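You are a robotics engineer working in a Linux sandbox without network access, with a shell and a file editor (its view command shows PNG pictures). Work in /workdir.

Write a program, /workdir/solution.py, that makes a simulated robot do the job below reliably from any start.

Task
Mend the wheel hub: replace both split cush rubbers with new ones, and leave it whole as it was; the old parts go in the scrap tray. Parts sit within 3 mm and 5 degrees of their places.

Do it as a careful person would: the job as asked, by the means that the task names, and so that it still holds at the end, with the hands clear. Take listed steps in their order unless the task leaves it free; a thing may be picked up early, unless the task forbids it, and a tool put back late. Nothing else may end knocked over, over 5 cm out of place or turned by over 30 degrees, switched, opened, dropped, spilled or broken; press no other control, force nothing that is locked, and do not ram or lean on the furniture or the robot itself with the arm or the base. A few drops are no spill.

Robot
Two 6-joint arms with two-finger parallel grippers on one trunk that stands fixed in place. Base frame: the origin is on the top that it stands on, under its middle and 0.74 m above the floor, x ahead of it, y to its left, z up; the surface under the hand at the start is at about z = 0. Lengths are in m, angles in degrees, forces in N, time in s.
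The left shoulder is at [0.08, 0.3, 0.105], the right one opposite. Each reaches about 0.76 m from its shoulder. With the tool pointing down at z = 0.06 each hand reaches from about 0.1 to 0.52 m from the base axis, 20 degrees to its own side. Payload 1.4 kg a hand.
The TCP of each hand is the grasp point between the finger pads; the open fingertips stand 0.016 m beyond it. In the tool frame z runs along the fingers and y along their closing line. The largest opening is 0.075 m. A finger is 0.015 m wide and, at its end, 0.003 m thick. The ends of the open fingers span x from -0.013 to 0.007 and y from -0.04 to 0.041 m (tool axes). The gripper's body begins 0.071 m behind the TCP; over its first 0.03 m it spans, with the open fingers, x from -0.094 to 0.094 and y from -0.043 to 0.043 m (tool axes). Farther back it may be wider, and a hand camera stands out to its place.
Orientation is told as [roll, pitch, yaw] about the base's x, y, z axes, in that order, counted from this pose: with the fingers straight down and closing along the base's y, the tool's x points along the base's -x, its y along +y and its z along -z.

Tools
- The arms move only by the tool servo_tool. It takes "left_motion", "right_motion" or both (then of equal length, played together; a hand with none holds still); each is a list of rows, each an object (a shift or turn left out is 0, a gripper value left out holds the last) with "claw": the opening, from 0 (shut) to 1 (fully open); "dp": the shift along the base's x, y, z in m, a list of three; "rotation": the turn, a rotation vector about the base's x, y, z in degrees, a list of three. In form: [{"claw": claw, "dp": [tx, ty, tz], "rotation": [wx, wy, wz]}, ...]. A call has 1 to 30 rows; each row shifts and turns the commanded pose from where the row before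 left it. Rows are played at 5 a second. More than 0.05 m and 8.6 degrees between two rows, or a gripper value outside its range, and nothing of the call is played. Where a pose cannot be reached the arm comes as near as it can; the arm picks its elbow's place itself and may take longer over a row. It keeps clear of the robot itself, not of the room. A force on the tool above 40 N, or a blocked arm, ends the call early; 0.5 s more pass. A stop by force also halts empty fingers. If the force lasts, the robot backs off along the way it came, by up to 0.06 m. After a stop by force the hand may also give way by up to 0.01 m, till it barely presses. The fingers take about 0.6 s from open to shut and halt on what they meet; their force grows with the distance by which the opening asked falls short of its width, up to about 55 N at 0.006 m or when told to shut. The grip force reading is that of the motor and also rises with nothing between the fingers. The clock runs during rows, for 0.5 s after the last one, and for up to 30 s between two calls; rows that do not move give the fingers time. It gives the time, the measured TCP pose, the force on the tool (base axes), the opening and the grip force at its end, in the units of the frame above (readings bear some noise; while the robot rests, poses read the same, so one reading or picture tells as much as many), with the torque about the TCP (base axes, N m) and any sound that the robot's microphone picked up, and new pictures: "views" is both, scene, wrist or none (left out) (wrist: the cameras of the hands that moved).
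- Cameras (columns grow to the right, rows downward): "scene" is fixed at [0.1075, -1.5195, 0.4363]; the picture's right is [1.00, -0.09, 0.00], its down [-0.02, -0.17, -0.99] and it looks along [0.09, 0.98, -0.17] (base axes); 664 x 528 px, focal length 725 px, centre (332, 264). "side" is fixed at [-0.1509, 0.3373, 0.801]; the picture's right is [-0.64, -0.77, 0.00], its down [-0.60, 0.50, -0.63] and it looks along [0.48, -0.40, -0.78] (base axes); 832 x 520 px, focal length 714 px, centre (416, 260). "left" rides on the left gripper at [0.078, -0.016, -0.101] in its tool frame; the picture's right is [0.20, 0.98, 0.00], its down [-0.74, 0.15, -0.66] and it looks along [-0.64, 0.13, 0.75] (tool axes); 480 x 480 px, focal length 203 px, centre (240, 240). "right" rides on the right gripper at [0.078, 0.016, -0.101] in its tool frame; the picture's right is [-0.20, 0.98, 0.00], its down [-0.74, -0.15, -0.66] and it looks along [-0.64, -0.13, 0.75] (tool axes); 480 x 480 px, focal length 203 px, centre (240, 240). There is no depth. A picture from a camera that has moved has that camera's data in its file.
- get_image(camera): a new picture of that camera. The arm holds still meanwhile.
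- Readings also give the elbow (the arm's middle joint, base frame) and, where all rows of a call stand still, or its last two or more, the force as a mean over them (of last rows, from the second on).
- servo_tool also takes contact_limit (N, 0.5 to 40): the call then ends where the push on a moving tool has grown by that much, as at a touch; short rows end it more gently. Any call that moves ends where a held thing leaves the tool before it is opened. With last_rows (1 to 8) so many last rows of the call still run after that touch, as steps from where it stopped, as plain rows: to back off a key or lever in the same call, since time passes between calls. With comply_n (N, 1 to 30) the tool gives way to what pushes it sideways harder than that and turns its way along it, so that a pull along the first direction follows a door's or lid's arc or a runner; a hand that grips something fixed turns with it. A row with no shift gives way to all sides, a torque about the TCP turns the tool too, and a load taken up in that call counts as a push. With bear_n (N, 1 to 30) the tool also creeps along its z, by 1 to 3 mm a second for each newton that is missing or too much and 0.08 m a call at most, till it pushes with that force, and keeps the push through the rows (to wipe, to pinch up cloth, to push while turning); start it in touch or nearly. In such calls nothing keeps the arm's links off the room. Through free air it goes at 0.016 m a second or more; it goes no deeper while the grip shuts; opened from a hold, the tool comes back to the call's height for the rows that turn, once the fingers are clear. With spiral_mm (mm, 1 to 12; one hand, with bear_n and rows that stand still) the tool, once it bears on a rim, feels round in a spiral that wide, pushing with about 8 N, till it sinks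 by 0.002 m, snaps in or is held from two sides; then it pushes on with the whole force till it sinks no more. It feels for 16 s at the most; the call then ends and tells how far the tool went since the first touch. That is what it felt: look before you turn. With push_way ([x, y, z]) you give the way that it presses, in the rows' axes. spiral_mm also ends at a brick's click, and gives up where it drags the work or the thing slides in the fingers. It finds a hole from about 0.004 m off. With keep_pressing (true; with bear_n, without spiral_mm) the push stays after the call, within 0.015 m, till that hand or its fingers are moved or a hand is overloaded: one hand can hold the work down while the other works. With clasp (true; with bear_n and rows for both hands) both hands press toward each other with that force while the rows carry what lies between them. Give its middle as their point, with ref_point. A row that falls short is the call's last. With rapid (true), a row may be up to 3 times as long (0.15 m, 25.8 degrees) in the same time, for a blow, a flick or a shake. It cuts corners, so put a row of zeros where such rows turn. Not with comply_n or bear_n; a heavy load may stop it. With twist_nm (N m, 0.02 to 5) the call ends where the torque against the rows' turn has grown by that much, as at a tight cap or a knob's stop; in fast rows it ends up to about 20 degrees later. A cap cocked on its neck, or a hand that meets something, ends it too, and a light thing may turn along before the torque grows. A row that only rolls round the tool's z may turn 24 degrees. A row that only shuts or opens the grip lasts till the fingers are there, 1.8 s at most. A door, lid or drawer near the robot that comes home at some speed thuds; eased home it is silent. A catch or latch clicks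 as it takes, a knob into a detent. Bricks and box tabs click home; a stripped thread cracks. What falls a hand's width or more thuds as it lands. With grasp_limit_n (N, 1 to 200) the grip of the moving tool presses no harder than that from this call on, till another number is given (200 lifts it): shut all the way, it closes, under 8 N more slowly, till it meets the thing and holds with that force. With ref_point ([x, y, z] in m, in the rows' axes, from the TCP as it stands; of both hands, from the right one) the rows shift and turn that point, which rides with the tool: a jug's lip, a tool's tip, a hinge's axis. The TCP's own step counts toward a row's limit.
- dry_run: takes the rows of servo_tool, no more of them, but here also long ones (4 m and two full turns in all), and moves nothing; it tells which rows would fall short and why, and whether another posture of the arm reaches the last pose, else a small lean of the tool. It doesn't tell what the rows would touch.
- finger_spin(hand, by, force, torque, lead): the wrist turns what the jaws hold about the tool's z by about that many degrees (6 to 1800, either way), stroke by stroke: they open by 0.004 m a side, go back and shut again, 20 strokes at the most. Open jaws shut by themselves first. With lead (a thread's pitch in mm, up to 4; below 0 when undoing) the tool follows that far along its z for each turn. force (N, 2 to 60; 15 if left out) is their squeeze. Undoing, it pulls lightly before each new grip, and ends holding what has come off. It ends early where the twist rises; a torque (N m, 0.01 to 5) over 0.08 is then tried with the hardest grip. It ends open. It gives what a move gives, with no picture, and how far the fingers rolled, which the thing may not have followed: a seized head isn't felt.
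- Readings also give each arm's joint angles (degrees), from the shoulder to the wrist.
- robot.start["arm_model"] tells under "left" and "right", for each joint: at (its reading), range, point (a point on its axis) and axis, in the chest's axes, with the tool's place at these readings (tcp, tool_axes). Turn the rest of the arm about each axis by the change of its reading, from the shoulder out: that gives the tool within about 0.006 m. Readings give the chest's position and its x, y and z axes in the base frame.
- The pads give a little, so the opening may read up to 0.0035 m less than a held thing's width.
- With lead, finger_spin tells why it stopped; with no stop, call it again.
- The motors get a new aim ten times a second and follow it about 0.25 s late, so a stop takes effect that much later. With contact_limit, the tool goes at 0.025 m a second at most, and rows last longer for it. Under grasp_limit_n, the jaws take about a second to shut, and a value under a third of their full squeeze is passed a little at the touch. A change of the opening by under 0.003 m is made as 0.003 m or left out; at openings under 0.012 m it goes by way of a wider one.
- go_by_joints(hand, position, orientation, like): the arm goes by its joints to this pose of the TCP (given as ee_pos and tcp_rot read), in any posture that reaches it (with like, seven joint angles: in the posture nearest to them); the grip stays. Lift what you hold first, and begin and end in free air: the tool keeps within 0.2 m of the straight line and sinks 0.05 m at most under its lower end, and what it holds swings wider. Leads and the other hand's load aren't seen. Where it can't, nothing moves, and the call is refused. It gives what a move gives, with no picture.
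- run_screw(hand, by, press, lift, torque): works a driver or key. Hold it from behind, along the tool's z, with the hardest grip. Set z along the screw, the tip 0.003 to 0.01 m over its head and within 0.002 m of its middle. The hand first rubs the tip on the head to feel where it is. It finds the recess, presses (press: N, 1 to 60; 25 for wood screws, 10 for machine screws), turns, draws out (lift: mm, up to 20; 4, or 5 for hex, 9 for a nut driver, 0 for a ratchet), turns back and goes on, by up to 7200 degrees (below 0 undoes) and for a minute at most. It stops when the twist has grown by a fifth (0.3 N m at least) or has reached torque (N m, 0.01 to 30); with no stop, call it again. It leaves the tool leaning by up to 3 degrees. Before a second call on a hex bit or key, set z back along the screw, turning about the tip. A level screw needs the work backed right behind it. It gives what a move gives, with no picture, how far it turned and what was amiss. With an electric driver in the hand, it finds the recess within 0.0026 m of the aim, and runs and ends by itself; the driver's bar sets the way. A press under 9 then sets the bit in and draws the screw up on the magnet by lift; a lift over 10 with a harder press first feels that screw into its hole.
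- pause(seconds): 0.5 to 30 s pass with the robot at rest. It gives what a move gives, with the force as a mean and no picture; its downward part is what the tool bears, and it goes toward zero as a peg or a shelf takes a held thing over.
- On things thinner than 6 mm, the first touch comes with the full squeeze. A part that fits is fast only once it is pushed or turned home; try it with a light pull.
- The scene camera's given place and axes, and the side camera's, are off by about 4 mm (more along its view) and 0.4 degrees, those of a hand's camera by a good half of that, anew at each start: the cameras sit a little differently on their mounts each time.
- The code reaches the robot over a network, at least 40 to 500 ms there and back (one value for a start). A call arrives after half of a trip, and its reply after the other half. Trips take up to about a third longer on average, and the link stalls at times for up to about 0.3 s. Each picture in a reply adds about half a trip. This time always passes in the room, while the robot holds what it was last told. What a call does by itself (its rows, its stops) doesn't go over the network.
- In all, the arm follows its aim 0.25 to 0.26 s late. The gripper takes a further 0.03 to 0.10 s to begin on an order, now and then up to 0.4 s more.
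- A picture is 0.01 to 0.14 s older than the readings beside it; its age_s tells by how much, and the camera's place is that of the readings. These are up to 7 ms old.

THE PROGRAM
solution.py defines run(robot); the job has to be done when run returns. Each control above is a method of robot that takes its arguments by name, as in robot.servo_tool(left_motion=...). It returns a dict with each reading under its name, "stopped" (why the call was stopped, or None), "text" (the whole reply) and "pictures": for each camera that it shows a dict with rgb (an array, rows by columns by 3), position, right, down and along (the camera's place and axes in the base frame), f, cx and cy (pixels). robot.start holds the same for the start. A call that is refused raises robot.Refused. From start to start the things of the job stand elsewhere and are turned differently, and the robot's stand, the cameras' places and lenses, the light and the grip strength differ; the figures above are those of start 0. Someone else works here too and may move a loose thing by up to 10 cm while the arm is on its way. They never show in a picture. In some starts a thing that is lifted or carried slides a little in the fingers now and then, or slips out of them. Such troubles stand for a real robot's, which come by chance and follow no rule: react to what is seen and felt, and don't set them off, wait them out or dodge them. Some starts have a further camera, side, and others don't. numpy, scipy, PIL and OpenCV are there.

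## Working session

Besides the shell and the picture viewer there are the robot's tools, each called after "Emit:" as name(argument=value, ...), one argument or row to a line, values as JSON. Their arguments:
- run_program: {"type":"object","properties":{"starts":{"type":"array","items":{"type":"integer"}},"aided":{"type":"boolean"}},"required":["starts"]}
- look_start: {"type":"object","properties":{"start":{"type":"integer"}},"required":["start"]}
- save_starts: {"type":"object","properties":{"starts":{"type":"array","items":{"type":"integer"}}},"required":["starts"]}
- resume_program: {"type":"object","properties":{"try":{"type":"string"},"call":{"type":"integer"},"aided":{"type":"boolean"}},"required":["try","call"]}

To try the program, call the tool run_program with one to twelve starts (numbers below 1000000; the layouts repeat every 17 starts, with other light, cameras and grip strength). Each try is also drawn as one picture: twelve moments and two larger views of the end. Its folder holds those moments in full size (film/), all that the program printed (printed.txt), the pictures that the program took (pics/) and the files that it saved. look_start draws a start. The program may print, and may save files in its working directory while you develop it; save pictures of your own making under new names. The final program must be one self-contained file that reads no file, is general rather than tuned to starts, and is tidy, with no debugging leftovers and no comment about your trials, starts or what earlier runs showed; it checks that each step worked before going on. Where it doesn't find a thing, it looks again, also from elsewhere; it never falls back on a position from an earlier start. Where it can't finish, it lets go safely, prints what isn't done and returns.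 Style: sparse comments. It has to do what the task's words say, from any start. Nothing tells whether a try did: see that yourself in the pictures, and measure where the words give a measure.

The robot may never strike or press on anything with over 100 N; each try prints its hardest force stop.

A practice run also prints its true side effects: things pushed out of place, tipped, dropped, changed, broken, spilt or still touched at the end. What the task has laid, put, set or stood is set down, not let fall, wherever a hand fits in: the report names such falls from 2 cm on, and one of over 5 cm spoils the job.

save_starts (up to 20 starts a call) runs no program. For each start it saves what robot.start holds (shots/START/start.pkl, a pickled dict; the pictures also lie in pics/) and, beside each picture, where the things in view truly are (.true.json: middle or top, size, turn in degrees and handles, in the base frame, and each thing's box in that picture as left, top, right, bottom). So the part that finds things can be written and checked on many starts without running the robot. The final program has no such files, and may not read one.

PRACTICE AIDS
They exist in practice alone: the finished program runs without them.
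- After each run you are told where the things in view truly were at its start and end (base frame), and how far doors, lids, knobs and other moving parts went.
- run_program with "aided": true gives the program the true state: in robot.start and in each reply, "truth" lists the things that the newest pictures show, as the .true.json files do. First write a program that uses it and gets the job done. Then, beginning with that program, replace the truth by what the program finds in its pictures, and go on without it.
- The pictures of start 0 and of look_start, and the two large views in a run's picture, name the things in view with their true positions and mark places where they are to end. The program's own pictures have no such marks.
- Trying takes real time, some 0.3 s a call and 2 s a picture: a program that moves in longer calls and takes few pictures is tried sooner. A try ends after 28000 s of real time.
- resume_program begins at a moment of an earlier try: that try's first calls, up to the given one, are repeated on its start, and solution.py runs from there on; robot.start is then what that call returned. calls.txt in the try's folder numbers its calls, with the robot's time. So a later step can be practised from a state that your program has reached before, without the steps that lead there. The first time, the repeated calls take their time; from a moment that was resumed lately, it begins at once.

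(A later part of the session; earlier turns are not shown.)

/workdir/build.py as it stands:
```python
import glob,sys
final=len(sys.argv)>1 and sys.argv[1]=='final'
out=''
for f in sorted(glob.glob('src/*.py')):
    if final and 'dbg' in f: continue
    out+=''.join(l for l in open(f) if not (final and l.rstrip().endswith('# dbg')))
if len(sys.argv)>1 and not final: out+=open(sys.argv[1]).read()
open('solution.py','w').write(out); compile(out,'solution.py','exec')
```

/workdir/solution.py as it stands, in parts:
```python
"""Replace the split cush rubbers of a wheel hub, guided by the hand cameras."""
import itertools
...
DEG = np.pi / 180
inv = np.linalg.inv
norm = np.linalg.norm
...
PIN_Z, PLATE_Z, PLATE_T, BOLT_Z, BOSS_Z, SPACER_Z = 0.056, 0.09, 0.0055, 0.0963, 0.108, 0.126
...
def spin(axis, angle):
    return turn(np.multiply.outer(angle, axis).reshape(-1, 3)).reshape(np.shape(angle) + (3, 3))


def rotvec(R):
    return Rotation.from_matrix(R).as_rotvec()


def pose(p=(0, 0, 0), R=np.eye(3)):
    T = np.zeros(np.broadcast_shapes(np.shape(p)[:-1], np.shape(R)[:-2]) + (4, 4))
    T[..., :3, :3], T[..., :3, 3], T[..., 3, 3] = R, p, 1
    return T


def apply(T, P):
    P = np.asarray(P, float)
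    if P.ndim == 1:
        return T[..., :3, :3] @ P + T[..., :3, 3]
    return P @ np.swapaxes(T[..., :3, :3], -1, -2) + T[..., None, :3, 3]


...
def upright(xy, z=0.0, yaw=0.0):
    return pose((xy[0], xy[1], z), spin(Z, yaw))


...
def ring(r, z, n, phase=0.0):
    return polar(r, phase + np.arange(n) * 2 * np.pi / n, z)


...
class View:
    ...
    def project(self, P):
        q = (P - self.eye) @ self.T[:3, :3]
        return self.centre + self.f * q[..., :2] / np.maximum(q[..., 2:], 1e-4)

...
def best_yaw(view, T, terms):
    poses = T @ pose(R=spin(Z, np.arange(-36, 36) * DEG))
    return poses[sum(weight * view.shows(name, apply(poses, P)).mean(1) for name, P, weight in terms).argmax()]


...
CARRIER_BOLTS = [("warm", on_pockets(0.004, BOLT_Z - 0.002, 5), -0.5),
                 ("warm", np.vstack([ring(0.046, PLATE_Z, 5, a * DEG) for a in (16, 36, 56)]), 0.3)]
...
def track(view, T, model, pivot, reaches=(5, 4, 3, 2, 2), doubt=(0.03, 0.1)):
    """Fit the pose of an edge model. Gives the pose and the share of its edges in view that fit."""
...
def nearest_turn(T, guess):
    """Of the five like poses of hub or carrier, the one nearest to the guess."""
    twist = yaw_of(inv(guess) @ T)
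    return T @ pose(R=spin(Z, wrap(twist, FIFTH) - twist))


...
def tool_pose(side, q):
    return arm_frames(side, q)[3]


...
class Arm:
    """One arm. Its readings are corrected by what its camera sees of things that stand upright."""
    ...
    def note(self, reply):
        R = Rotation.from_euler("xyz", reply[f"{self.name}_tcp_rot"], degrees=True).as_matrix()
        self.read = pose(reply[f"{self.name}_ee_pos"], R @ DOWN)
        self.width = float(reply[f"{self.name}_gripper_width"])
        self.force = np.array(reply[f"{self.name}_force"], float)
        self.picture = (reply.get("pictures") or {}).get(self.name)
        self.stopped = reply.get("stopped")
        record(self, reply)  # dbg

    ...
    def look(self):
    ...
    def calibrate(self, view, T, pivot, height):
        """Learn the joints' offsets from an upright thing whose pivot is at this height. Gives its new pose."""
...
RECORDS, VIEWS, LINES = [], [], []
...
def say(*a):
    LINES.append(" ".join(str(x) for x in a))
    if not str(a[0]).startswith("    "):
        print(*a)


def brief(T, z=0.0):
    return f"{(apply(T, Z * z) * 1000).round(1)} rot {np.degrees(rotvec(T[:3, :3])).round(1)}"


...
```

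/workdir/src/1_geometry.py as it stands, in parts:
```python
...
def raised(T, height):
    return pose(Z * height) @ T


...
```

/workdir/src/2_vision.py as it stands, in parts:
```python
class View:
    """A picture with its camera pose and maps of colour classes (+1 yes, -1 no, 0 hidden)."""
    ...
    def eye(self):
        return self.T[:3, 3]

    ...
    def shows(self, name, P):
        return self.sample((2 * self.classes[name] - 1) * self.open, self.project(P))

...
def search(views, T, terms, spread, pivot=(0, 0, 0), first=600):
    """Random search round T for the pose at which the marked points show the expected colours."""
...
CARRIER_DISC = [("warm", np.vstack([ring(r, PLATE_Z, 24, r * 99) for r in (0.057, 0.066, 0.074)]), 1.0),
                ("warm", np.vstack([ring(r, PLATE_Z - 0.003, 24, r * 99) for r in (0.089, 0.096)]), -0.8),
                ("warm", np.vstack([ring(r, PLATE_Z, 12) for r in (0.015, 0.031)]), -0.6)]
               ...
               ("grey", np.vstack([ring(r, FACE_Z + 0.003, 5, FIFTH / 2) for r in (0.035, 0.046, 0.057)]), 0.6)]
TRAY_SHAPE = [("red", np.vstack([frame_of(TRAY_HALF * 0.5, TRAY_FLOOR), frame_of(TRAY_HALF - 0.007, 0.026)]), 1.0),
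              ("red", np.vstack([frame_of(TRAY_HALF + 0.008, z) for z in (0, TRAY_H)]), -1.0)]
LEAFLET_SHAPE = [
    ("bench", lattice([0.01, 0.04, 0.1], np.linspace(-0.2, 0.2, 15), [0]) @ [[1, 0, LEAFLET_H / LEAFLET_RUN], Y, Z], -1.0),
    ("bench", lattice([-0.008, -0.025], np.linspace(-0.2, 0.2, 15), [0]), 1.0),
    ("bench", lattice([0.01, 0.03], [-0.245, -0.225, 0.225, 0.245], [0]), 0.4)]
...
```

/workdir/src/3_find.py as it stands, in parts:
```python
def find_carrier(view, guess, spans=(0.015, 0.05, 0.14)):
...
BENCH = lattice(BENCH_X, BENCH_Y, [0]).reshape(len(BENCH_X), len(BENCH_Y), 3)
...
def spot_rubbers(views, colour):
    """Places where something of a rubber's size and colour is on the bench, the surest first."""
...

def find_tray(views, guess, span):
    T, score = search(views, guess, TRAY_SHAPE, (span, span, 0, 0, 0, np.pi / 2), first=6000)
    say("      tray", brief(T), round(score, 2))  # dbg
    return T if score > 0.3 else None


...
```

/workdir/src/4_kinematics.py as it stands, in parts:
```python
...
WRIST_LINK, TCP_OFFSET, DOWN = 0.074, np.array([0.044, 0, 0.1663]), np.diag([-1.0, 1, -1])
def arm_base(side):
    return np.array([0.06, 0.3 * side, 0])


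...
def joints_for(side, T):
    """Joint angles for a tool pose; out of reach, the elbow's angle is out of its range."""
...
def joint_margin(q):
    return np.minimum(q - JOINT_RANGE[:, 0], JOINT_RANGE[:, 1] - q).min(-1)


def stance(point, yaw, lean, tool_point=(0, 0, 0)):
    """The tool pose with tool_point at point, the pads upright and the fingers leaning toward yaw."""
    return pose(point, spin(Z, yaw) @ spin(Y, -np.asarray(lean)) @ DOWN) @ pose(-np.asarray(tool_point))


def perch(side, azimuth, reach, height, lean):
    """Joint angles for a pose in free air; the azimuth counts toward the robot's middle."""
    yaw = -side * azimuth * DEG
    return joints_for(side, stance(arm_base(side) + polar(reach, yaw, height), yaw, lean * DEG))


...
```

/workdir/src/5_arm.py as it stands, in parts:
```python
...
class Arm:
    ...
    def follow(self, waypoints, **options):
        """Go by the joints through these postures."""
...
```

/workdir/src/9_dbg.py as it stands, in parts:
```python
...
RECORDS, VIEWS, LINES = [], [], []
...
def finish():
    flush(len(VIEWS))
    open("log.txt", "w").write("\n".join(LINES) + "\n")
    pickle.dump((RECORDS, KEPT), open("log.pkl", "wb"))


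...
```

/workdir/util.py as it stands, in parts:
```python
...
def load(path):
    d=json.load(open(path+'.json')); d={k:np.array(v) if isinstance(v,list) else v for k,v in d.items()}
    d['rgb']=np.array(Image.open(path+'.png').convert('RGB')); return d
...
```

View /workdir/v/m.png

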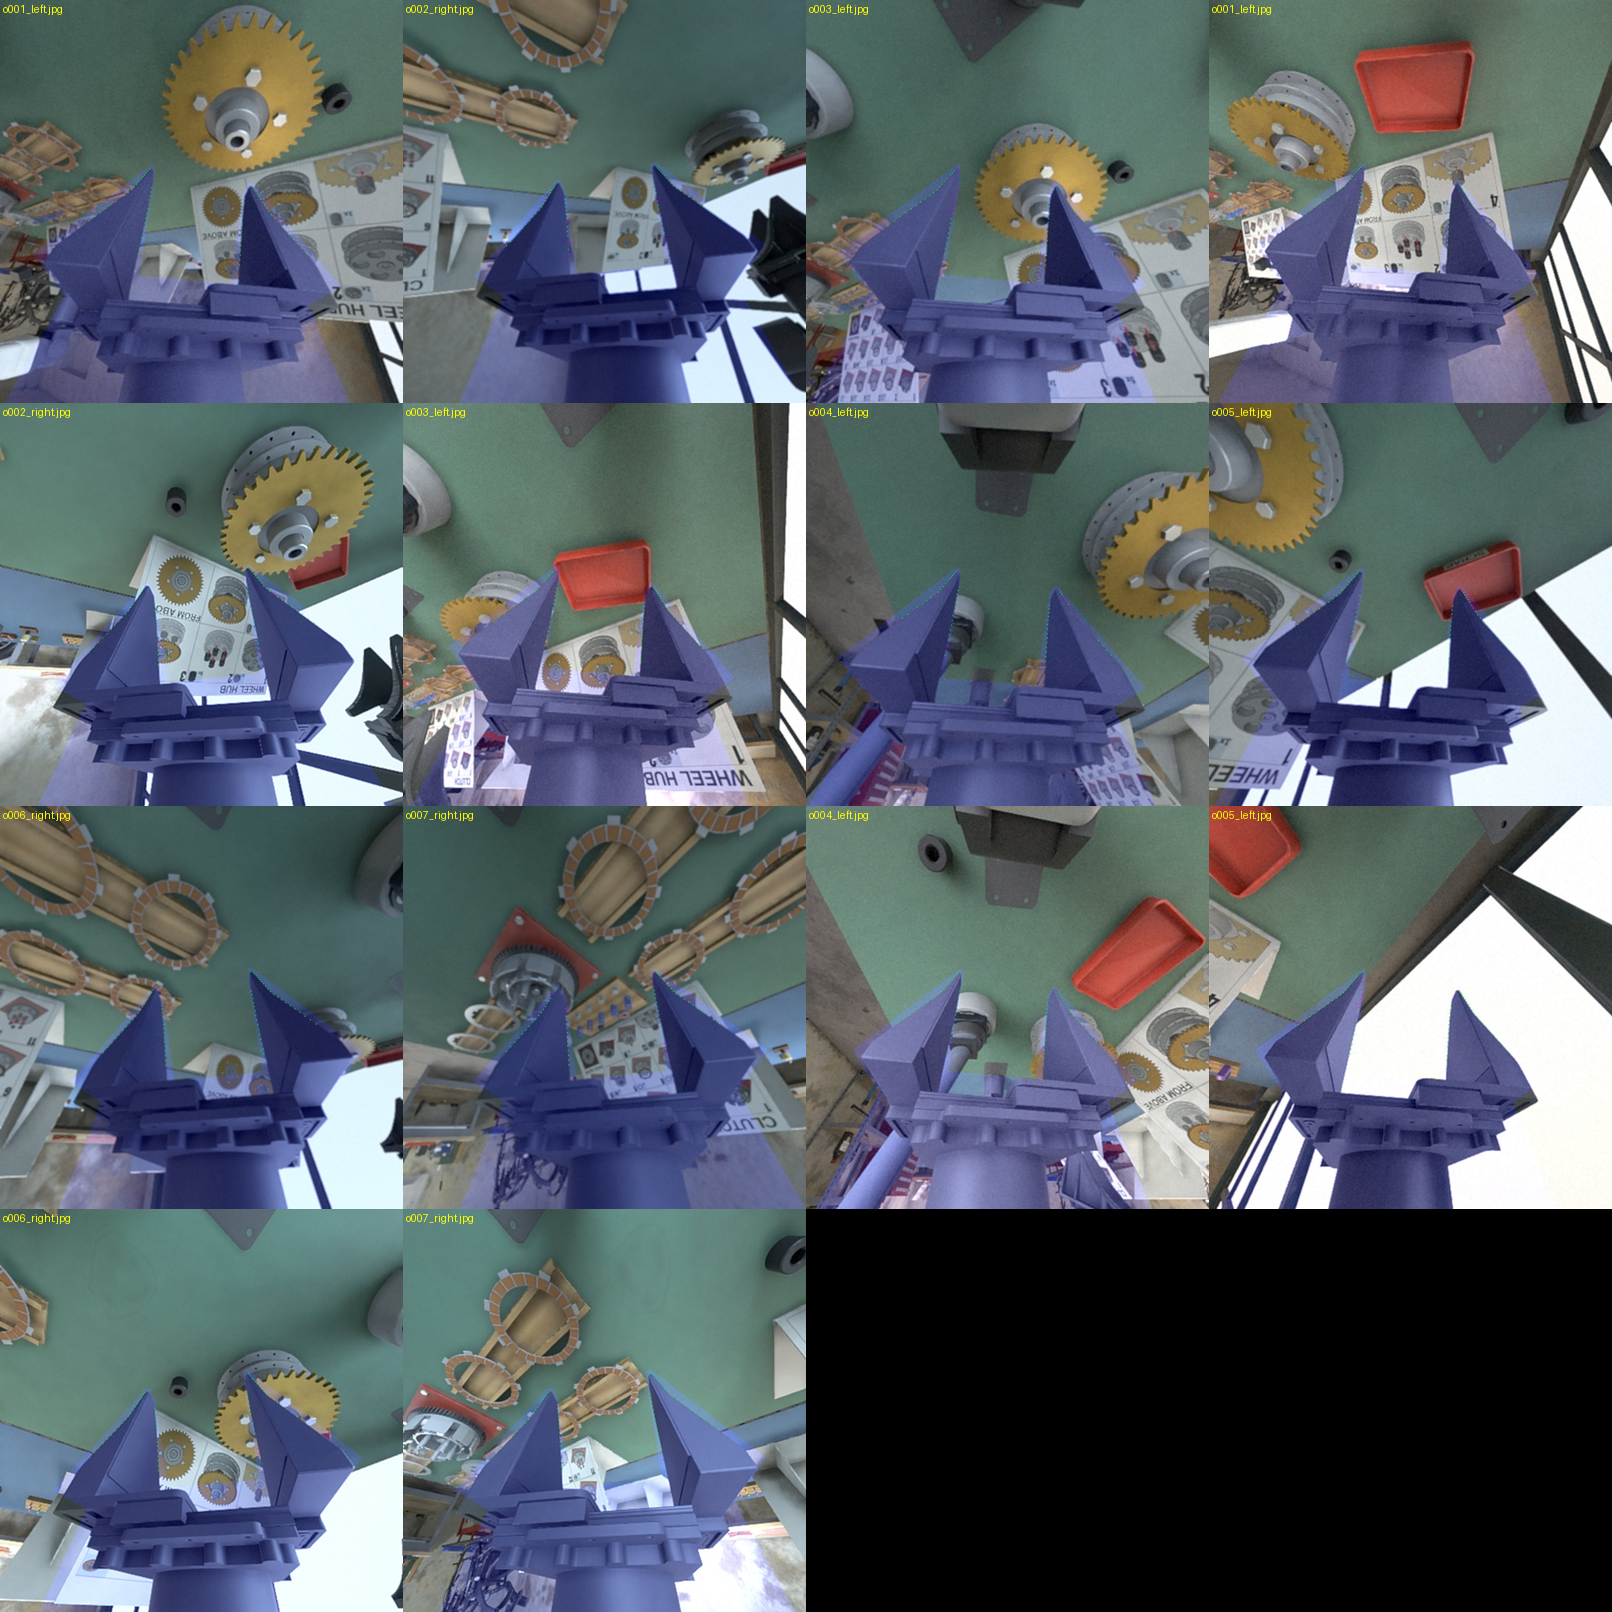

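```bash
cd /workdir; python3 - <<'EOF'
s=open('src/3_find.py').read()
a=s.index('def find_tray'); 
s=s[:a]+'''def spot(views, terms):
    """The three likeliest places on the bench for a round pattern."""
    grid = BENCH[::2, ::2].reshape(-1, 3)
    score = sum(weight * view.shows(name, grid[:, None] + P[::2]).mean(1) for name, P, weight in terms for view in views)
    places = []
    for _ in range(3):
        places.append(upright(grid[score.argmax()]))
        score[norm(grid - places[-1][:3, 3], axis=1) < 0.08] = -np.inf
    return places


def find_tray(views):
    fits = [search(views, T, TRAY_SHAPE, (0.05, 0.05, 0, 0, 0, np.pi / 2), first=3000) for T in spot(views, TRAY_DISC)]
    T, score = max(fits, key=lambda fit: fit[1])
    say("      tray", brief(T), [round(f[1], 2) for f in fits])  # dbg
    return T if score > 0.45 else None


def find_leaflet(views):
    T, score = search(views, upright((0.45, 0.1)), LEAFLET_SHAPE, (0.2, 0.35, 0, 0, 0, 0.4), first=8000)
    say("      leaflet", brief(T), round(score, 2))  # dbg
    return T if score > 0.3 else None
'''
open('src/3_find.py','w').write(s)
s=open('src/2_vision.py').read()
s=s.replace('''TRAY_SHAPE = [''','''TRAY_DISC = [("red", np.vstack([ring(0.015, 0.015, 8), ring(0.04, 0.015, 16)]), 1.0), ("red", ring(0.11, 0.015, 24), -0.5)]
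TRAY_SHAPE = [''')
open('src/2_vision.py','w').write(s)
EOF
python3 build.py; cat > t_survey.py <<'EOF'
from solution import *
import solution,sys,json,glob
from util import sv
class R: pass
def truth(S):
    out={}
    for f in glob.glob(f'shots/{S%17}/pics/*.true.json'):
        d=json.load(open(f))
        for t in (d if isinstance(d,list) else d.get('things',d)):
            if 'centre' in t: out[(t['name'],tuple(t['centre']))]=t
    return list(out.values())
for S in [int(a) for a in sys.argv[1:]]:
    d=pickle.load(open(f'runs/005_start{S}/survey.pkl','rb')); r=R(); r.start=d['start']; tr=truth(S)
    arms={n:Arm(r,n) for n in ('left','right')}
    first=[a.look() for a in arms.values()]
    fixed=[View(p) for n,p in r.start['pictures'].items() if n not in arms]
    views=[]
    for n,rep in d['replies'][:2]:
        arms[n].note(rep); views.append(arms[n].look())
    LINES.clear(); t0=time.time()
    g=spot(fixed+views,CARRIER_DISC)
    print('==',S,[x[:2,3] for x in g],[t['centre'] for t in tr if t['name']=='sprocket carrier'])
    for a,v in zip(arms.values(),views):
        T=find_carrier(v,g[0])
        if T is not None: a.calibrate(v,T,Z*PLATE_Z,PLATE_Z)
        else: say('      none')
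    find_leaflet(views); find_leaflet(views+first); find_leaflet(views+first+[v for v in fixed if abs(v.eye[1])<1 and v.eye[0]<.3])
    t=[t for t in tr if t['name']=='wheel hub leaflet'][0]; y=np.radians(t['yaw']+90); say('      true',np.array(t['centre'][:2])-0.0965*np.array([np.cos(y),np.sin(y)]),t['yaw']+90)
    find_tray(views+fixed); find_tray(views[:1]); say('      true',[(t['centre'],t['yaw']) for t in tr if t['name']=='scrap tray'])
    say('      true',[t['centre'] for t in tr if t['name']=='cush rubber' and t['centre'][2]<.02])
    for n,rep in d['replies'][2:]:
        arms[n].note(rep); views.append(arms[n].look())
    for v in views:
        n=len(LINES); spot_rubbers([v],'black'); LINES[n:]=['        '+' | '.join(l.replace('      spot black ','') for l in LINES[n:])]
    n=len(LINES); spot_rubbers(fixed,'black'); LINES[n:]=['   fixed'+' | '.join(l.replace('      spot black ','') for l in LINES[n:])]
    print('\n'.join(l for l in LINES if 'mount' not in l and not l.startswith('    [') and 'TRUTH' not in l),round(time.time()-t0,1))
    VIEWS.clear()
EOF
python3 t_survey.py 1 2 8 9 14 16
```

```text
== 1 [array([0.266, 0.004]), array([0.37 , 0.044]), array([ 0.498, -0.076])] [[0.26, 0.0, 0.082]]
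      offsets left [ 0.    0.06  0.13  0.37  0.44 -0.57] was [264.3  -1.6  93.7] rot [-1.   0.   0.7] now [263.1   2.6  90.1] rot [-0.2  0.   0.3]
      offsets right [ 0.    0.23  0.5   1.77  0.42 -0.51] was [263.3  12.9 102.4] rot [ 2.4 -1.9  0.8] now [254.    2.4  90.4] rot [ 0.4 -0.4  1.1]
      leaflet [401.2 -77.2   0. ] rot [ 0.   0.  -4.9] 1.02
      leaflet [396.7 -73.7   0. ] rot [ 0.   0.  -8.1] 1.72
      leaflet [402.  -71.8   0. ] rot [ 0.   0.  -5.9] 3.0
      true [ 0.3989 -0.0806] -5.0
      tray [254.5 286.1   0. ] rot [  0.    0.  -20.3] [np.float32(2.3), np.float32(2.3), np.float32(2.3)]
      tray [314.1 292.2   0. ] rot [ 0.   0.  71.5] [np.float32(0.53), np.float32(0.28), np.float32(0.29)]
      true [([0.251, 0.291, 0.015], 160.0)]
      true [[0.091, 0.09, 0.014], [0.162, 0.176, 0.014]]
        
        [0.154 0.168] 0.98 | [0.09  0.076] 0.39
        [0.162 0.176] 0.98 | [0.09  0.084] 0.97 | [ 0.082 -0.204] 0.36 | [0.086 0.22 ] 0.29
        [0.166 0.172] 1.0 | [0.094 0.08 ] 0.99
        
        [0.082 0.08 ] 0.96 | [0.146 0.172] 0.94
        [ 0.078 -0.388] 0.43
   fixed[0.166 0.176] 1.75 | [0.094 0.088] 1.72 | [0.502 0.368] 0.44 1.2
== 2 [array([ 0.314, -0.052]), array([0.41 , 0.044]), array([0.234, 0.036])] [[0.31, -0.05, 0.082]]
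      offsets left [-0.    0.06  0.2  -0.02  1.62 -2.07] was [309.2 -49.1  97.6] rot [-2.2  2.5  2.1] now [311.6 -41.5  91.2] rot [-0.3  1.2  0.9]
      offsets right [-0.    0.15  0.37  0.73  0.65 -0.8 ] was [314.4 -47.8  97.2] rot [ 1.7 -0.2 -2.6] now [311.6 -54.7  90.6] rot [ 0.1  0.2 -2.1]
      leaflet [252.3  55.7   0. ] rot [ 0.   0.  -4.5] 1.45
      leaflet [258.   57.5   0. ] rot [ 0.   0.  -7.2] 1.56
      leaflet [481.5 -30.2   0. ] rot [0.  0.  0.5] 3.13
      true [ 0.4865 -0.0287] 1.0
      tray [350.4 140.6   0. ] rot [  0.    0.  -41.6] [np.float32(1.99), np.float32(1.98), np.float32(0.26)]
      tray [346.7 153.    0. ] rot [  0.    0.  -39.2] [np.float32(0.84), np.float32(0.84), np.float32(0.28)]
      true [([0.351, 0.139, 0.015], -40.0)]
      true [[0.423, -0.063, 0.014], [0.203, -0.166, 0.014]]
        [ 0.21  -0.176] 0.97 | [ 0.206 -0.148] 0.67
        [ 0.206 -0.164] 0.94
        [ 0.202 -0.152] 0.29
        
        
        [ 0.206 -0.168] 0.99 | [0.09  0.208] 0.32
        [ 0.078 -0.388] 0.36
   fixed[ 0.202 -0.168] 1.77 | [ 0.426 -0.064] 1.43 | [0.374 0.344] 0.76 | [ 0.378 -0.396] 0.36 | [ 0.478 -0.128] 0.34 | [0.57  0.276] 0.26 1.2
== 8 [array([0.266, 0.196]), array([0.53 , 0.052]), array([0.418, 0.108])] [[0.26, 0.2, 0.082]]
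      none
      leaflet [325.3 -82.9   0. ] rot [ 0.   0.  -4.2] 0.87
      leaflet [470.1  42.7   0. ] rot [ 0.  0. 22.] 1.31
      leaflet [439.9 141.    0. ] rot [ 0.   0.  -1.5] 2.04
      true [0.4445 0.2327] -1.0
      tray [214.9 558.9   0. ] rot [ 0.   0.  48.1] [np.float32(0.97), np.float32(0.29), np.float32(0.95)]
      tray [ 504.2 -321.2    0. ] rot [ 0.   0.  39.4] [np.float32(0.28), np.float32(0.29), np.float32(0.28)]
      true []
      true [[0.007, 0.42, 0.014], [0.33, 0.322, 0.014]]
        [0.374 0.292] 0.52
        
        [0.362 0.288] 0.62 | [ 0.086 -0.272] 0.33
        [0.09  0.212] 0.27
        [0.35  0.352] 0.89 | [0.034 0.452] 0.25
        [0.154 0.428] 0.3
        
   fixed[0.01  0.428] 0.92 | [0.362 0.172] 0.61 | [0.422 0.516] 0.39 | [0.042 0.044] 0.29 | [0.346 0.348] 0.28 | [0.426 0.544] 0.26 1.3
== 9 [array([ 0.258, -0.004]), array([0.362, 0.004]), array([0.154, 0.052])] [[0.26, 0.0, 0.082]]
      offsets left [ 0.    0.02  0.07 -0.16 -0.33  0.43] was [250.6  -0.1  89.6] rot [ 0.8 -0.2 -5.3] now [250.2  -2.3  90.4] rot [ 0.3  0.  -5. ]
      offsets right [ 0.   -0.1  -0.3  -0.14 -1.62  2.17] was [252.6  -4.7  81.7] rot [-2.4 -1.6  6.4] now [250.    5.3  89.2] rot [-0.2 -0.5  5.1]
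      leaflet [418.4   5.3   0. ] rot [ 0.   0.  -8.2] 0.99
      leaflet [414.7  28.2   0. ] rot [ 0.   0.  -7.7] 1.47
      leaflet [421.1  36.    0. ] rot [ 0.   0.  -3.5] 2.07
      true [0.4287 0.0297] -4.0
      tray [309.1 218.6   0. ] rot [ 0.  0. 86.] [np.float32(2.01), np.float32(2.01), np.float32(2.01)]
      tray [314.6 208.9   0. ] rot [ 0.   0.  83.7] [np.float32(0.84), np.float32(0.68), np.float32(0.28)]
      true [([0.31, 0.22, 0.015], -90.0)]
      true [[0.001, 0.108, 0.014], [0.135, 0.04, 0.014]]
        [0.134 0.04 ] 0.61
        [0.126 0.02 ] 0.77
        [0.126 0.028] 0.9 | [0.086 0.224] 0.36
        [-0.006  0.1  ] 0.85 | [0.122 0.032] 0.71
        [0.086 0.392] 0.59
        [0.114 0.036] 0.9 | [ 0.006 -0.052] 0.26
        [ 0.086 -0.388] 0.32
   fixed[0.002 0.112] 1.78 | [0.138 0.044] 1.7 | [0.118 0.024] 0.83 | [ 0.05  -0.392] 0.62 | [-0.018  0.092] 0.6 | [ 0.022 -0.388] 0.31 | [ 0.026 -0.24 ] 0.3 | [0.034 0.208] 0.26 1.1
== 14 [array([ 0.21, -0.06]), array([ 0.33 , -0.068]), array([0.314, 0.1  ])] [[0.21, -0.05, 0.082]]
      offsets left [ 0.    0.32  0.72  2.3   0.14 -0.16] was [220.7 -65.8 106.4] rot [-2.6 -3.3  1.3] now [207.5 -53.7  91. ] rot [-0.3 -0.8  1.2]
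      leaflet [ 485.8 -228.3    0. ] rot [ 0.   0.  39.8] 0.9
      leaflet [ 383.2 -129.2    0. ] rot [ 0.   0.  10.3] 1.07
      leaflet [387.8  31.3   0. ] rot [ 0.   0.  -2.5] 1.49
      true [0.3756 0.0261] -3.0
      tray [248.5 135.6   0. ] rot [ 0.  0. 65.] [np.float32(1.64), np.float32(1.64), np.float32(1.46)]
      tray [247.4 139.8   0. ] rot [ 0.   0.  67.1] [np.float32(0.81), np.float32(0.69), np.float32(0.27)]
      true [([0.257, 0.143, 0.015], 66.0)]
      true [[0.285, -0.173, 0.014], [-0.027, 0.246, 0.014]]
        
        [ 0.302 -0.14 ] 1.0
        [0.074 0.212] 0.29
        [-0.038  0.232] 0.98
        
        [ 0.298 -0.144] 0.99 | [0.098 0.3  ] 0.37 | [0.042 0.02 ] 0.28
        [ 0.306 -0.192] 0.69 | [ 0.102 -0.392] 0.42
   fixed[-0.03   0.228] 1.61 | [ 0.282 -0.184] 1.28 | [-0.014  0.252] 0.73 | [ 0.062 -0.4  ] 0.47 | [ 0.262 -0.204] 0.38 | [ 0.014 -0.056] 0.33 | [ 0.306 -0.168] 0.31 1.1
== 16 [array([ 0.306, -0.052]), array([0.29, 0.06]), array([ 0.234, -0.132])] [[0.31, -0.05, 0.082]]
      offsets right [-0.   -0.06 -0.12 -0.62  0.87 -1.12] was [309.2 -50.9  87.4] rot [ 0.6  1.8 -0.2] now [315.5 -51.9  90.1] rot [0.1 0.4 0.4]
      leaflet [263.3  55.5   0. ] rot [ 0.   0.  -8.8] 1.48
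      leaflet [258.9  27.4   0. ] rot [ 0.   0.  -8.6] 1.56
      leaflet [267.1  57.4   0. ] rot [ 0.   0.  -4.4] 2.14
      true [ 0.4755 -0.0463] -1.0
      tray [341.7 114.7   0. ] rot [0.  0.  8.7] [np.float32(1.4), np.float32(1.4), np.float32(0.43)]
      tray [331.1  72.5   0. ] rot [  0.    0.  -82.4] [np.float32(0.62), np.float32(0.6), np.float32(0.67)]
      true [([0.348, 0.112, 0.015], 9.0)]
      true [[0.137, -0.061, 0.014], [0.251, 0.302, 0.014]]
        [ 0.146 -0.108] 0.78 | [0.262 0.284] 0.5 | [ 0.142 -0.08 ] 0.31
        [0.246 0.276] 0.64 | [0.25  0.304] 0.48 | [ 0.146 -0.064] 0.31
        [0.242 0.284] 0.99 | [ 0.146 -0.108] 0.75 | [ 0.142 -0.08 ] 0.53 | [0.082 0.196] 0.5
        [ 0.134 -0.116] 0.67 | [ 0.126 -0.088] 0.58 | [-0.014 -0.188] 0.29 | [0.094 0.244] 0.29
        [0.262 0.312] 0.99
        [ 0.138 -0.072] 0.8 | [0.082 0.208] 0.45 | [ 0.022 -0.056] 0.27
        
   fixed[0.25  0.304] 1.22 | [ 0.134 -0.056] 0.97 | [0.078 0.212] 0.56 | [ 0.03  -0.044] 0.32 | [0.258 0.332] 0.28 | [0.49  0.368] 0.26 1.2
```

```bash
cd /workdir; cat > t_cal.py <<'EOF'
from solution import *
import sys,json,glob
from t_truth import truth
from util import sv
class R: pass
def wide(view,guess):
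    pivot=Z*PLATE_Z; best=(None,0)
    for span,tl in ((0.03,0.06),(0.06,0.14),(0.1,0.1)):
        T,_=search([view],guess,CARRIER_DISC,(span,span,0.025,tl,tl,0),pivot,first=3000)
        T=best_yaw(view,T,CARRIER_BOLTS)
        T,_=search([view],T,CARRIER_DISC+CARRIER_BOLTS,(0.003,0.003,0.008,0.06,0.06,0.05),pivot)
        for tw in (0,-3,3):
            f=track(view,T@pose(R=spin(Z,tw*DEG)),carrier_edges,pivot)
            if f[1]>best[1]: best=f
        if best[1]>.8: break
    return nearest_turn(best[0],guess),best[1]
for S in [int(a) for a in sys.argv[1:]]:
    d=pickle.load(open(f'runs/005_start{S}/survey.pkl','rb')); r=R(); r.start=d['start']; tr=truth(S)
    C=upright([t['centre'] for t in tr if t['name']=='sprocket carrier'][0])
    for n in ('left','right'):
        a=Arm(r,n); obs=[]
        reps=[r.start]+[rep for m,rep in d['replies'] if m==n]
        for rep in reps: a.note(rep); a.look()
        for i,rep in enumerate(reps):
            a.note(rep); v=a.look(); VIEWS.clear()
            uv=v.project(apply(C,Z*PLATE_Z))
            if not (20<uv[0]<460 and 20<uv[1]<300): continue
            T,qq=wide(v,C); print(S,n,i,brief(T,PLATE_Z),round(qq,2))
            if qq>.65: obs.append((a.q,inv(a.T)@T@pose(Z*PLATE_Z)))
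        if not obs: continue
        q,things=map(np.array,zip(*obs))
        def res(o):
            P=tool_pose(a.side,q+o)@things
            return np.r_[np.column_stack([(P[:,:3,3]-apply(C,Z*PLATE_Z))/0.001,rotvec(P[:,:3,:3])/(0.3*DEG)]).ravel(),o/(5*DEG)]
        s=least_squares(res,np.zeros(6),x_scale=DEG); print('    offsets',(s.x/DEG).round(2),'\n',(s.fun[:-6].reshape(-1,6)*[1,1,1,.3,.3,.3]).round(1))
EOF
cat > t_truth.py <<'EOF'
import glob,json
def truth(S):
    out={}
    for f in glob.glob(f'shots/{S%17}/pics/*.true.json'):
        d=json.load(open(f))
        for t in (d if isinstance(d,list) else d.get('things',d)):
            if 'centre' in t: out[(t['name'],tuple(t['centre']))]=t
    return list(out.values())
EOF
python3 t_cal.py 1 2 8 9 14 16
```

```text
1 left 1 [264.2  -1.5  94.1] rot [-1.  -0.   0.7] 0.91
1 left 2 [262.8  -0.9  92.9] rot [-0.3 -0.3  0.8] 0.9
1 left 3 [259.3   0.5  95.1] rot [-1.6  1.1  0.6] 0.87
    offsets [ 0.05  0.44  0.11  0.31  0.05 -0.64] 
 [[ 1.3  0.6 -0.8 -0.2  0.4  0.1]
 [-0.5  0.3 -1.4  0.4  0.2  0.1]
 [-1.7  0.2  2.3 -0.8  0.9 -0.1]]
1 right 1 [263.2  12.6 102.6] rot [ 2.4 -1.9  0.8] 0.8
1 right 2 [260.7  14.   99.7] rot [ 2.6 -1.9  0.2] 0.86
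    offsets [-1.04  1.28 -0.65  2.42  0.52 -0.5 ] 
 [[ 0.5 -1.4  0.7 -0.1  0.1 -0. ]
 [-1.1  1.7 -0.8  0.1 -0.2 -0.3]]
2 left 1 [309.3 -50.   97.6] rot [-2.4  2.4  2. ] 0.89
2 left 2 [317.8 -49.   89.8] rot [-1.8  2.   3.2] 0.86
2 left 3 [313.  -35.2  77.1] rot [-0.1  2.5  3. ] 0.72
    offsets [ 1.83  0.03  0.09 -0.24  2.56 -1.4 ] 
 [[-2.1  2.4  2.3 -0.3  0.4 -0. ]
 [ 1.5 -1.9 -3.  -0.  -0.   0.2]
 [ 0.5 -0.7  0.2 -0.5 -0.1 -0. ]]
2 right 1 [314.2 -48.   97.3] rot [ 1.6 -0.1 -2.6] 0.81
2 right 2 [314.9 -51.2  94.7] rot [ 0.7 -0.9 -2.6] 0.77
    offsets [-0.4   0.66  0.08  0.42 -0.22 -2.98] 
 [[ 0.7 -0.6  0.9  0.1  0.1 -0.2]
 [-1.   0.7 -0.9 -0.1 -0.1  0. ]]
8 left 1 [270.3 170.6 107.6] rot [-4.3 -7.3 -1.2] 0.97
8 left 2 [262.8 170.4 102.1] rot [-4.7 -6.8 -1.7] 0.92
    offsets [-5.54  4.94 -1.53  5.01 -1.42 -3.55] 
 [[ 2.   1.9  1.7  0.7 -0.6  0.5]
 [-3.9 -3.5 -1.6 -0.1  0.2  0.3]]
8 right 1 [257.7 205.5  77.5] rot [ 1.   0.9 10.6] 0.51
9 left 1 [250.7  -0.2  90.2] rot [ 0.7 -0.2 -5.3] 0.92
9 left 2 [242.6  -5.9  94.4] rot [-0.5  1.3 -5.8] 0.82
9 left 3 [264.9 -22.   82.3] rot [ 2.  -4.5 13.2] 0.4
    offsets [ 1.03 -0.79  1.23 -0.67  1.88  6.33] 
 [[ 1.8 -1.1 -0.1 -0.2  0.2  0.2]
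 [-1.7  1.3  0.5  0.2  0.1 -0.4]]
9 right 1 [252.7  -4.6  81.7] rot [-2.3 -1.6  6.4] 0.79
9 right 2 [238.8   3.   89.7] rot [-1.   0.5  7.5] 0.85
    offsets [ 0.28 -0.71  0.43 -0.24  0.35  7.59] 
 [[ 2.7  1.6 -1.5  0.2 -0.1 -0.4]
 [-2.8 -1.5  2.  -0.3  0.4  0.2]]
14 left 1 [220.6 -65.4 106.9] rot [-2.6 -3.3  1.2] 0.91
14 left 2 [212.6 -49.7 111.2] rot [-0.8 -3.   1.9] 0.73
14 left 3 [187.4 -47.2 117.5] rot [ -2.3   4.1 -35.7] 0.21
    offsets [-2.36  2.94  0.22  0.72 -1.59 -3.73] 
 [[ 4.2 -5.9 -3.7 -0.2 -0.3 -0.5]
 [-4.   5.7  4.9  0.8  0.7  0.4]]
14 right 1 [213.1 -26.1 112.2] rot [ 5.4 -2.6 -1.8] 0.74
14 right 2 [210.7 -29.  106.9] rot [ 4.8 -2.8 -2.2] 0.81
    offsets [-2.14  3.25 -0.72  2.81  1.27 -4.26] 
 [[ 2.  -1.6  0.6 -0.2 -0.2 -0.5]
 [-3.1  2.4 -0.5  0.   0.1 -0.2]]
16 left 1 [312.8 -59.8 111.2] rot [-3.1 -1.1  0.8] 0.91
16 left 2 [329.2 -59.7  92.2] rot [  7.5  -1.2 -34.2] 0.4
16 left 3 [300.6 -63.2 100.8] rot [-6.3  2.9  3. ] 0.52
    offsets [-0.14  1.54  0.43  0.78  1.14 -1.5 ] 
 [[-0. -0. -0. -0. -0.  0.]]
16 right 1 [309.5 -50.6  87.6] rot [ 0.6  1.8 -0.3] 0.79
16 right 2 [309.1 -52.1  86.8] rot [ 0.4  1.9 -0.5] 0.8
    offsets [ 1.85 -0.88  0.55 -0.61  1.85  0.92] 
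 [[ 0.7  0.4  0.2  0.3  0.2 -0. ]
 [-0.4 -0.7 -0.  -0.2 -0.1  0.2]]
```

```bash
cd /workdir; python3 - <<'EOF'
s=open('t_cal.py').read()
s=s.replace("T,qq=wide(v,C); print(S,n,i,brief(T,PLATE_Z),round(qq,2))","""T,qq=wide(v,C); Tt=C@inv(T)@a.T; E=inv(a.T)@Tt
            if qq>.65: print(S,n,i,(a.q/DEG).round(),'tool-frame err',brief(E),' world dp',((Tt-a.T)[:3,3]*1000).round(1),' wrist dp',((apply(Tt,-TCP_OFFSET)-apply(a.T,-TCP_OFFSET))*1000).round(1),round(qq,2))""")
s=s[:s.index("        if not obs")]
open('t_cal2.py','w').write(s)
EOF
python3 t_cal2.py 1 2 8 9 14 16
```

```text
1 left 1 [ 40. -20.  99.  76.  90.  -0.] tool-frame err [ 1.9 -1.6  0.5] rot [-0.4  0.7  0.9]  world dp [-2.2 -0.3 -1.3]  wrist dp [-1.9 -2.9 -1. ] 0.91
1 left 2 [ 45. -16. 107.  84.  90.   0.] tool-frame err [1.2 1.2 1.5] rot [0.1 0.4 0.8]  world dp [ 0.1  1.6 -1.6]  wrist dp [ 0.8  0.6 -1.8] 0.9
1 left 3 [ 95. -20. 111.  85.  90.  -0.] tool-frame err [-0.1  0.9  4.8] rot [-0.9  1.7  0.6]  world dp [ 0.8 -0.5 -4.8]  wrist dp [-2.7 -5.4 -5.8] 0.87
1 right 1 [ 40. -21. 100.  75.  90.   0.] tool-frame err [ 7.  -4.5  1.6] rot [0.9 3.  0.4]  world dp [-1.5 -7.1 -4.5]  wrist dp [ 3.9  0.2 -3.1] 0.8
1 right 2 [ 45. -16. 107.  84.  90.   0.] tool-frame err [ 6.3 -8.  -2.2] rot [0.5 3.2 0.2]  world dp [  1.1 -10.2   1.6]  wrist dp [ 7.  -2.6 -0.3] 0.86
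2 left 1 [ 40. -20. 100.  76.  90.  -0.] tool-frame err [-2.4 -0.2  3.5] rot [-2.2 -0.3  3.2]  world dp [ 2.7 -2.5 -2.1]  wrist dp [-3.7 -8.7 -2.5] 0.89
2 left 2 [ 45. -16. 107.  84.  90.   0.] tool-frame err [ 0.9  4.  -3.1] rot [-2.4 -0.1  3.4]  world dp [2.  3.6 3. ]  wrist dp [-5.2 -2.7  2.8] 0.86
2 left 3 [ 95. -21. 111.  85.  90.  -0.] tool-frame err [-1.1  3.4 -1.8] rot [-2.2  0.3  3.2]  world dp [ 3.3 -1.3  1.9]  wrist dp [-5.6 -1.2  1.5] 0.72
2 right 1 [ 40. -20. 100.  76.  90.   0.] tool-frame err [ 2.2 -2.3  3.4] rot [ 0.   1.2 -2.8]  world dp [ 1.  -2.1 -4. ]  wrist dp [ 2.1  1.7 -3.4] 0.81
2 right 2 [ 45. -16. 108.  84.  90.  -0.] tool-frame err [ 1.2 -4.2  0.9] rot [-0.4  1.1 -2.6]  world dp [ 2.2 -3.7 -1. ]  wrist dp [ 3.8 -0.7 -1.6] 0.77
8 left 1 [ 40. -20. 100.  75.  90.   0.] tool-frame err [14.4 18.5  9.4] rot [ 0.7  8.4 -1.6]  world dp [  4.8  20.1 -14.6]  wrist dp [ 26.4   6.9 -12. ] 0.97
8 left 2 [ 45. -16. 107.  84.  89.  -1.] tool-frame err [11.2 19.   0.9] rot [ 1.4  8.1 -1.9]  world dp [ 5.8 21.2 -2.1]  wrist dp [26.4  8.5 -8.1] 0.92
9 left 1 [ 40. -20. 100.  76.  90.   0.] tool-frame err [ 3.7 -3.8  0.6] rot [-1.6 -0.3 -5.1]  world dp [-4.8 -0.9 -2.1]  wrist dp [-5.9 -0.9 -2.3] 0.92
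9 left 2 [ 45. -16. 107.  84.  90.  -0.] tool-frame err [ 1.  -3.3  4.4] rot [-1.7 -0.6 -5.7]  world dp [-2.7 -2.  -4.4]  wrist dp [-4.5 -1.4 -4.2] 0.82
9 right 1 [ 40. -20. 100.  75.  90.  -0.] tool-frame err [ 1.5  5.8 -3.9] rot [ 0.1 -0.3  7. ]  world dp [-6.1  2.4  2.9]  wrist dp [-3.8 -2.   2.6] 0.79
9 right 2 [ 45. -16. 107.  84.  90.   0.] tool-frame err [-0.9  5.5  3.6] rot [ 0.3 -1.1  7.5]  world dp [-3.   4.8 -3.6]  wrist dp [-2.3 -1.  -3. ] 0.85
14 left 1 [ 40. -20. 100.  76.  90.   1.] tool-frame err [8.2 8.1 4.4] rot [0.6 4.2 1.1]  world dp [ 0.9  9.7 -7.5]  wrist dp [11.   2.3 -5.7] 0.91
14 left 2 [ 44. -16. 107.  83.  90.  -1.] tool-frame err [-4.4  5.5 17.3] rot [1.7 2.7 1.7]  world dp [  8.1  -0.4 -16.8]  wrist dp [ 16.3  -3.5 -18.4] 0.73
14 right 1 [ 40. -21. 100.  75.  90.   1.] tool-frame err [  7.9 -13.6   8.5] rot [ 1.6  5.4 -2.7]  world dp [  5.9 -12.7 -11.1]  wrist dp [13.9  2.8 -9.1] 0.74
14 right 2 [ 45. -16. 107.  84.  90.  -1.] tool-frame err [  5.8 -17.3   2.9] rot [ 1.2  5.4 -2.3]  world dp [  8.4 -16.1  -3.4]  wrist dp [15.5 -1.1 -7. ] 0.81
16 left 1 [ 40. -20. 100.  75.  90.   0.] tool-frame err [4.6 5.1 6.9] rot [-1.2  2.8  1.4]  world dp [ 2.3  4.7 -8.2]  wrist dp [ 5.7 -4.1 -7. ] 0.91
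16 right 1 [ 40. -20. 100.  76.  90.  -0.] tool-frame err [ 0.8  3.2 -1.4] rot [ 1.4 -1.  -0.9]  world dp [-3.1  1.6  0.9]  wrist dp [-8.3  3.3  0.3] 0.79
16 right 2 [ 45. -16. 107.  84.  90.   0.] tool-frame err [-0.5  1.6  0.2] rot [ 1.5 -1.1 -0.6]  world dp [-0.7  1.5 -0.2]  wrist dp [-6.4  2.7  0.2] 0.8
```

```bash
cd /workdir; cat > e_cal.py <<'EOF'


def run(robot):
    arms = [Arm(robot, "left"), Arm(robot, "right")]
    C = np.array([t["centre"] for t in robot.start["truth"] if t["name"] == "sprocket carrier"][0]) * (1, 1, 0)
    out = {"start": robot.start, "replies": []}
    for arm in arms:
        up = joints_for(arm.side, raised(arm.T, 0.155 - arm.T[2, 3]))
        arm.follow([up, perch(arm.side, -10, 0.2, 0.22, 25)])
    for arm in arms:
        d = C - arm_base(arm.side)
        az = np.arctan2(d[1], d[0])
        for back, side, z, yaw, lean in ((0.08, 0, 0.23, 0, 30), (0, 0, 0.18, 0, 35), (0, 0, 0.18, 35, 30), (0, 0, 0.18, -35, 30), (0, 0, 0.18, 0, 35), (-0.03, 0, 0.18, 0, 15),
                                         (0, 0.08, 0.18, 0, 20), (0, -0.08, 0.18, 0, 20), (0, 0, 0.18, 0, 35), (0.04, 0, 0.2, 0, 50), (0, 0, 0.18, 0, 35)):
            T = stance(C + spin(Z, az) @ (-back, side, z), az + yaw * DEG, lean * DEG)
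            q = joints_for(arm.side, T)
            if joint_margin(q) < DEG:
                print("skip", q / DEG)
                continue
            arm.follow([q], look=True)
            out["replies"].append((arm.name, dict(RECORDS[-1][1], pictures={arm.name: arm.picture})))
        arm.follow([perch(arm.side, -10, 0.2, 0.22, 25)])
    pickle.dump(out, open("survey.pkl", "wb"))
    finish()
EOF
python3 build.py e_cal.py
```

```text
(no output)
```

Emit:
run_program(
  starts=[8,14],
  aided=true,
)

```text
start 8: the program crashed; ended at 38 s after 18 calls; force stops 0; side effects: none; picture: runs/006_start8/film.png
truly, at the start (base frame, m): cush rubber middle [0.007, 0.42, 0.014], turned -30.0 degrees; cush rubber middle [0.33, 0.322, 0.014], turned 177.0 degrees; cush rubber middle [0.274, 0.156, 0.062], turned -90.0 degrees; sprocket carrier middle [0.26, 0.2, 0.082], turned -90.0 degrees; axle spacer middle [0.26, 0.2, 0.112], turned -90.0 degrees; split cush rubber middle [0.223, 0.173, 0.062], turned -90.0 degrees; scrap tray top [0.21, 0.519, 0.004], turned -22.0 degrees; ribbed board middle [0.365, -0.28, 0.007], turned -90.0 degrees; cork friction plate middle [0.365, -0.36, 0.016], turned -38.0 degrees; wheel hub leaflet middle [0.541, 0.231, 0.133], turned -91.0 degrees; cork friction plate middle [0.365, -0.2, 0.016], turned -12.0 degrees; wheel hub middle [0.26, 0.2, 0.033], turned -90.0 degrees; ribbed board middle [0.205, -0.28, 0.007], turned -90.0 degrees; cork friction plate middle [0.205, -0.36, 0.016], turned -90.0 degrees; parts board middle [0.38, -0.55, 0.011], turned -90.0 degrees; clutch leaflet middle [0.555, -0.55, 0.133], turned -90.0 degrees
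truly, at the end (base frame, m): cush rubber middle [0.007, 0.42, 0.014], turned -30.0 degrees; cush rubber middle [0.33, 0.322, 0.014], turned 177.0 degrees; cush rubber middle [0.274, 0.156, 0.062], turned -90.0 degrees; sprocket carrier middle [0.26, 0.2, 0.082], turned -90.0 degrees; axle spacer middle [0.26, 0.2, 0.112], turned -90.0 degrees; split cush rubber middle [0.223, 0.173, 0.062], turned -90.0 degrees; scrap tray top [0.21, 0.519, 0.004], turned -22.0 degrees; wheel hub middle [0.26, 0.2, 0.033], turned -90.0 degrees; scrap tray middle [0.21, 0.519, 0.015], turned -22.0 degrees; wheel hub leaflet middle [0.541, 0.231, 0.133], turned -91.0 degrees; cork friction plate middle [0.365, -0.2, 0.016], turned -12.0 degrees
skip [ 65.2501  55.6746   0.      99.8467  72.0928 -34.0335]
skip [ 71.1471  55.6746   0.      99.8467 107.9072  34.0335]
skip [ 68.1986  58.9402   0.     106.0598  90.      -0.    ]
skip [ 76.8956  56.8648   0.     103.3472  92.9645   8.1798]
skip [ 59.5016  56.8648   0.     103.3472  87.0355  -8.1798]
Traceback (most recent call last):
  File "solution.py", line 870, in run
    arm.follow([q], look=True)
    ~~~~~~~~~~^^^^^^^^^^^^^^^^
  File "solution.py", line 687, in follow
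    self.play(poses, **options)
    ~~~~~~~~~^^^^^^^^^^^^^^^^^^
  File "solution.py", line 673, in play
    self.send(rows, **options, **({"views": "wrist"} if look and not poses else {}))
    ~~~~~~~~~^^^^^^^^^^^^^^^^^^^^^^^^^^^^^^^^^^^^^^^^^^^^^^^^^^^^^^^^^^^^^^^^^^^^^^^
  File "solution.py", line 661, in send
    self.note(self.robot.servo_tool(**{f"{self.name}_motion": rows}, **options))
              ~~~~~~~~~~~~~~~~~~~~~^^^^^^^^^^^^^^^^^^^^^^^^^^^^^^^^^^^^^^^^^^^^
Refused: row 1 steps farther than a row can; nothing moved

start 14: the program ran to its end; ended at 61 s after 26 calls; force stops 0; side effects: none; picture: runs/006_start14/film.png
truly, at the start (base frame, m): cush rubber middle [0.285, -0.173, 0.014], turned 21.0 degrees; cush rubber middle [-0.027, 0.246, 0.014], turned -148.0 degrees; sprocket carrier middle [0.21, -0.05, 0.082], turned -90.0 degrees; axle spacer middle [0.21, -0.05, 0.112], turned -90.0 degrees; split cush rubber middle [0.173, -0.077, 0.062], turned -90.0 degrees; scrap tray top [0.257, 0.143, 0.004], turned 66.0 degrees; cork friction plate middle [0.315, -0.45, 0.016], turned -12.0 degrees; scrap tray middle [0.257, 0.143, 0.015], turned 66.0 degrees; ribbed board middle [0.315, -0.53, 0.007], turned -90.0 degrees; wheel hub leaflet middle [0.472, 0.021, 0.133], turned -93.0 degrees; cork friction plate middle [0.155, -0.45, 0.016], turned -64.0 degrees; wheel hub middle [0.21, -0.05, 0.033], turned -90.0 degrees; cork friction plate middle [0.315, -0.61, 0.016], turned -38.0 degrees; ribbed board middle [0.155, -0.53, 0.007], turned -90.0 degrees; cork friction plate middle [0.155, -0.61, 0.016], turned -90.0 degrees
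truly, at the end (base frame, m): cush rubber middle [0.285, -0.173, 0.014], turned 21.0 degrees; cush rubber middle [-0.027, 0.246, 0.014], turned -148.0 degrees; sprocket carrier middle [0.21, -0.05, 0.082], turned -90.0 degrees; axle spacer middle [0.21, -0.05, 0.112], turned -90.0 degrees; split cush rubber middle [0.173, -0.077, 0.062], turned -90.0 degrees; scrap tray top [0.257, 0.143, 0.004], turned 66.0 degrees; cork friction plate middle [0.315, -0.45, 0.016], turned -12.0 degrees; cork friction plate middle [0.155, -0.45, 0.016], turned -64.0 degrees; scrap tray middle [0.257, 0.143, 0.015], turned 66.0 degrees; ribbed board middle [0.315, -0.53, 0.007], turned -90.0 degrees; ribbed board middle [0.155, -0.53, 0.007], turned -90.0 degrees; wheel hub middle [0.21, -0.05, 0.033], turned -90.0 degrees; cork friction plate middle [0.315, -0.61, 0.016], turned -38.0 degrees; cork friction plate middle [0.155, -0.61, 0.016], turned -90.0 degrees; wheel hub leaflet middle [0.472, 0.021, 0.133], turned -93.0 degrees
```

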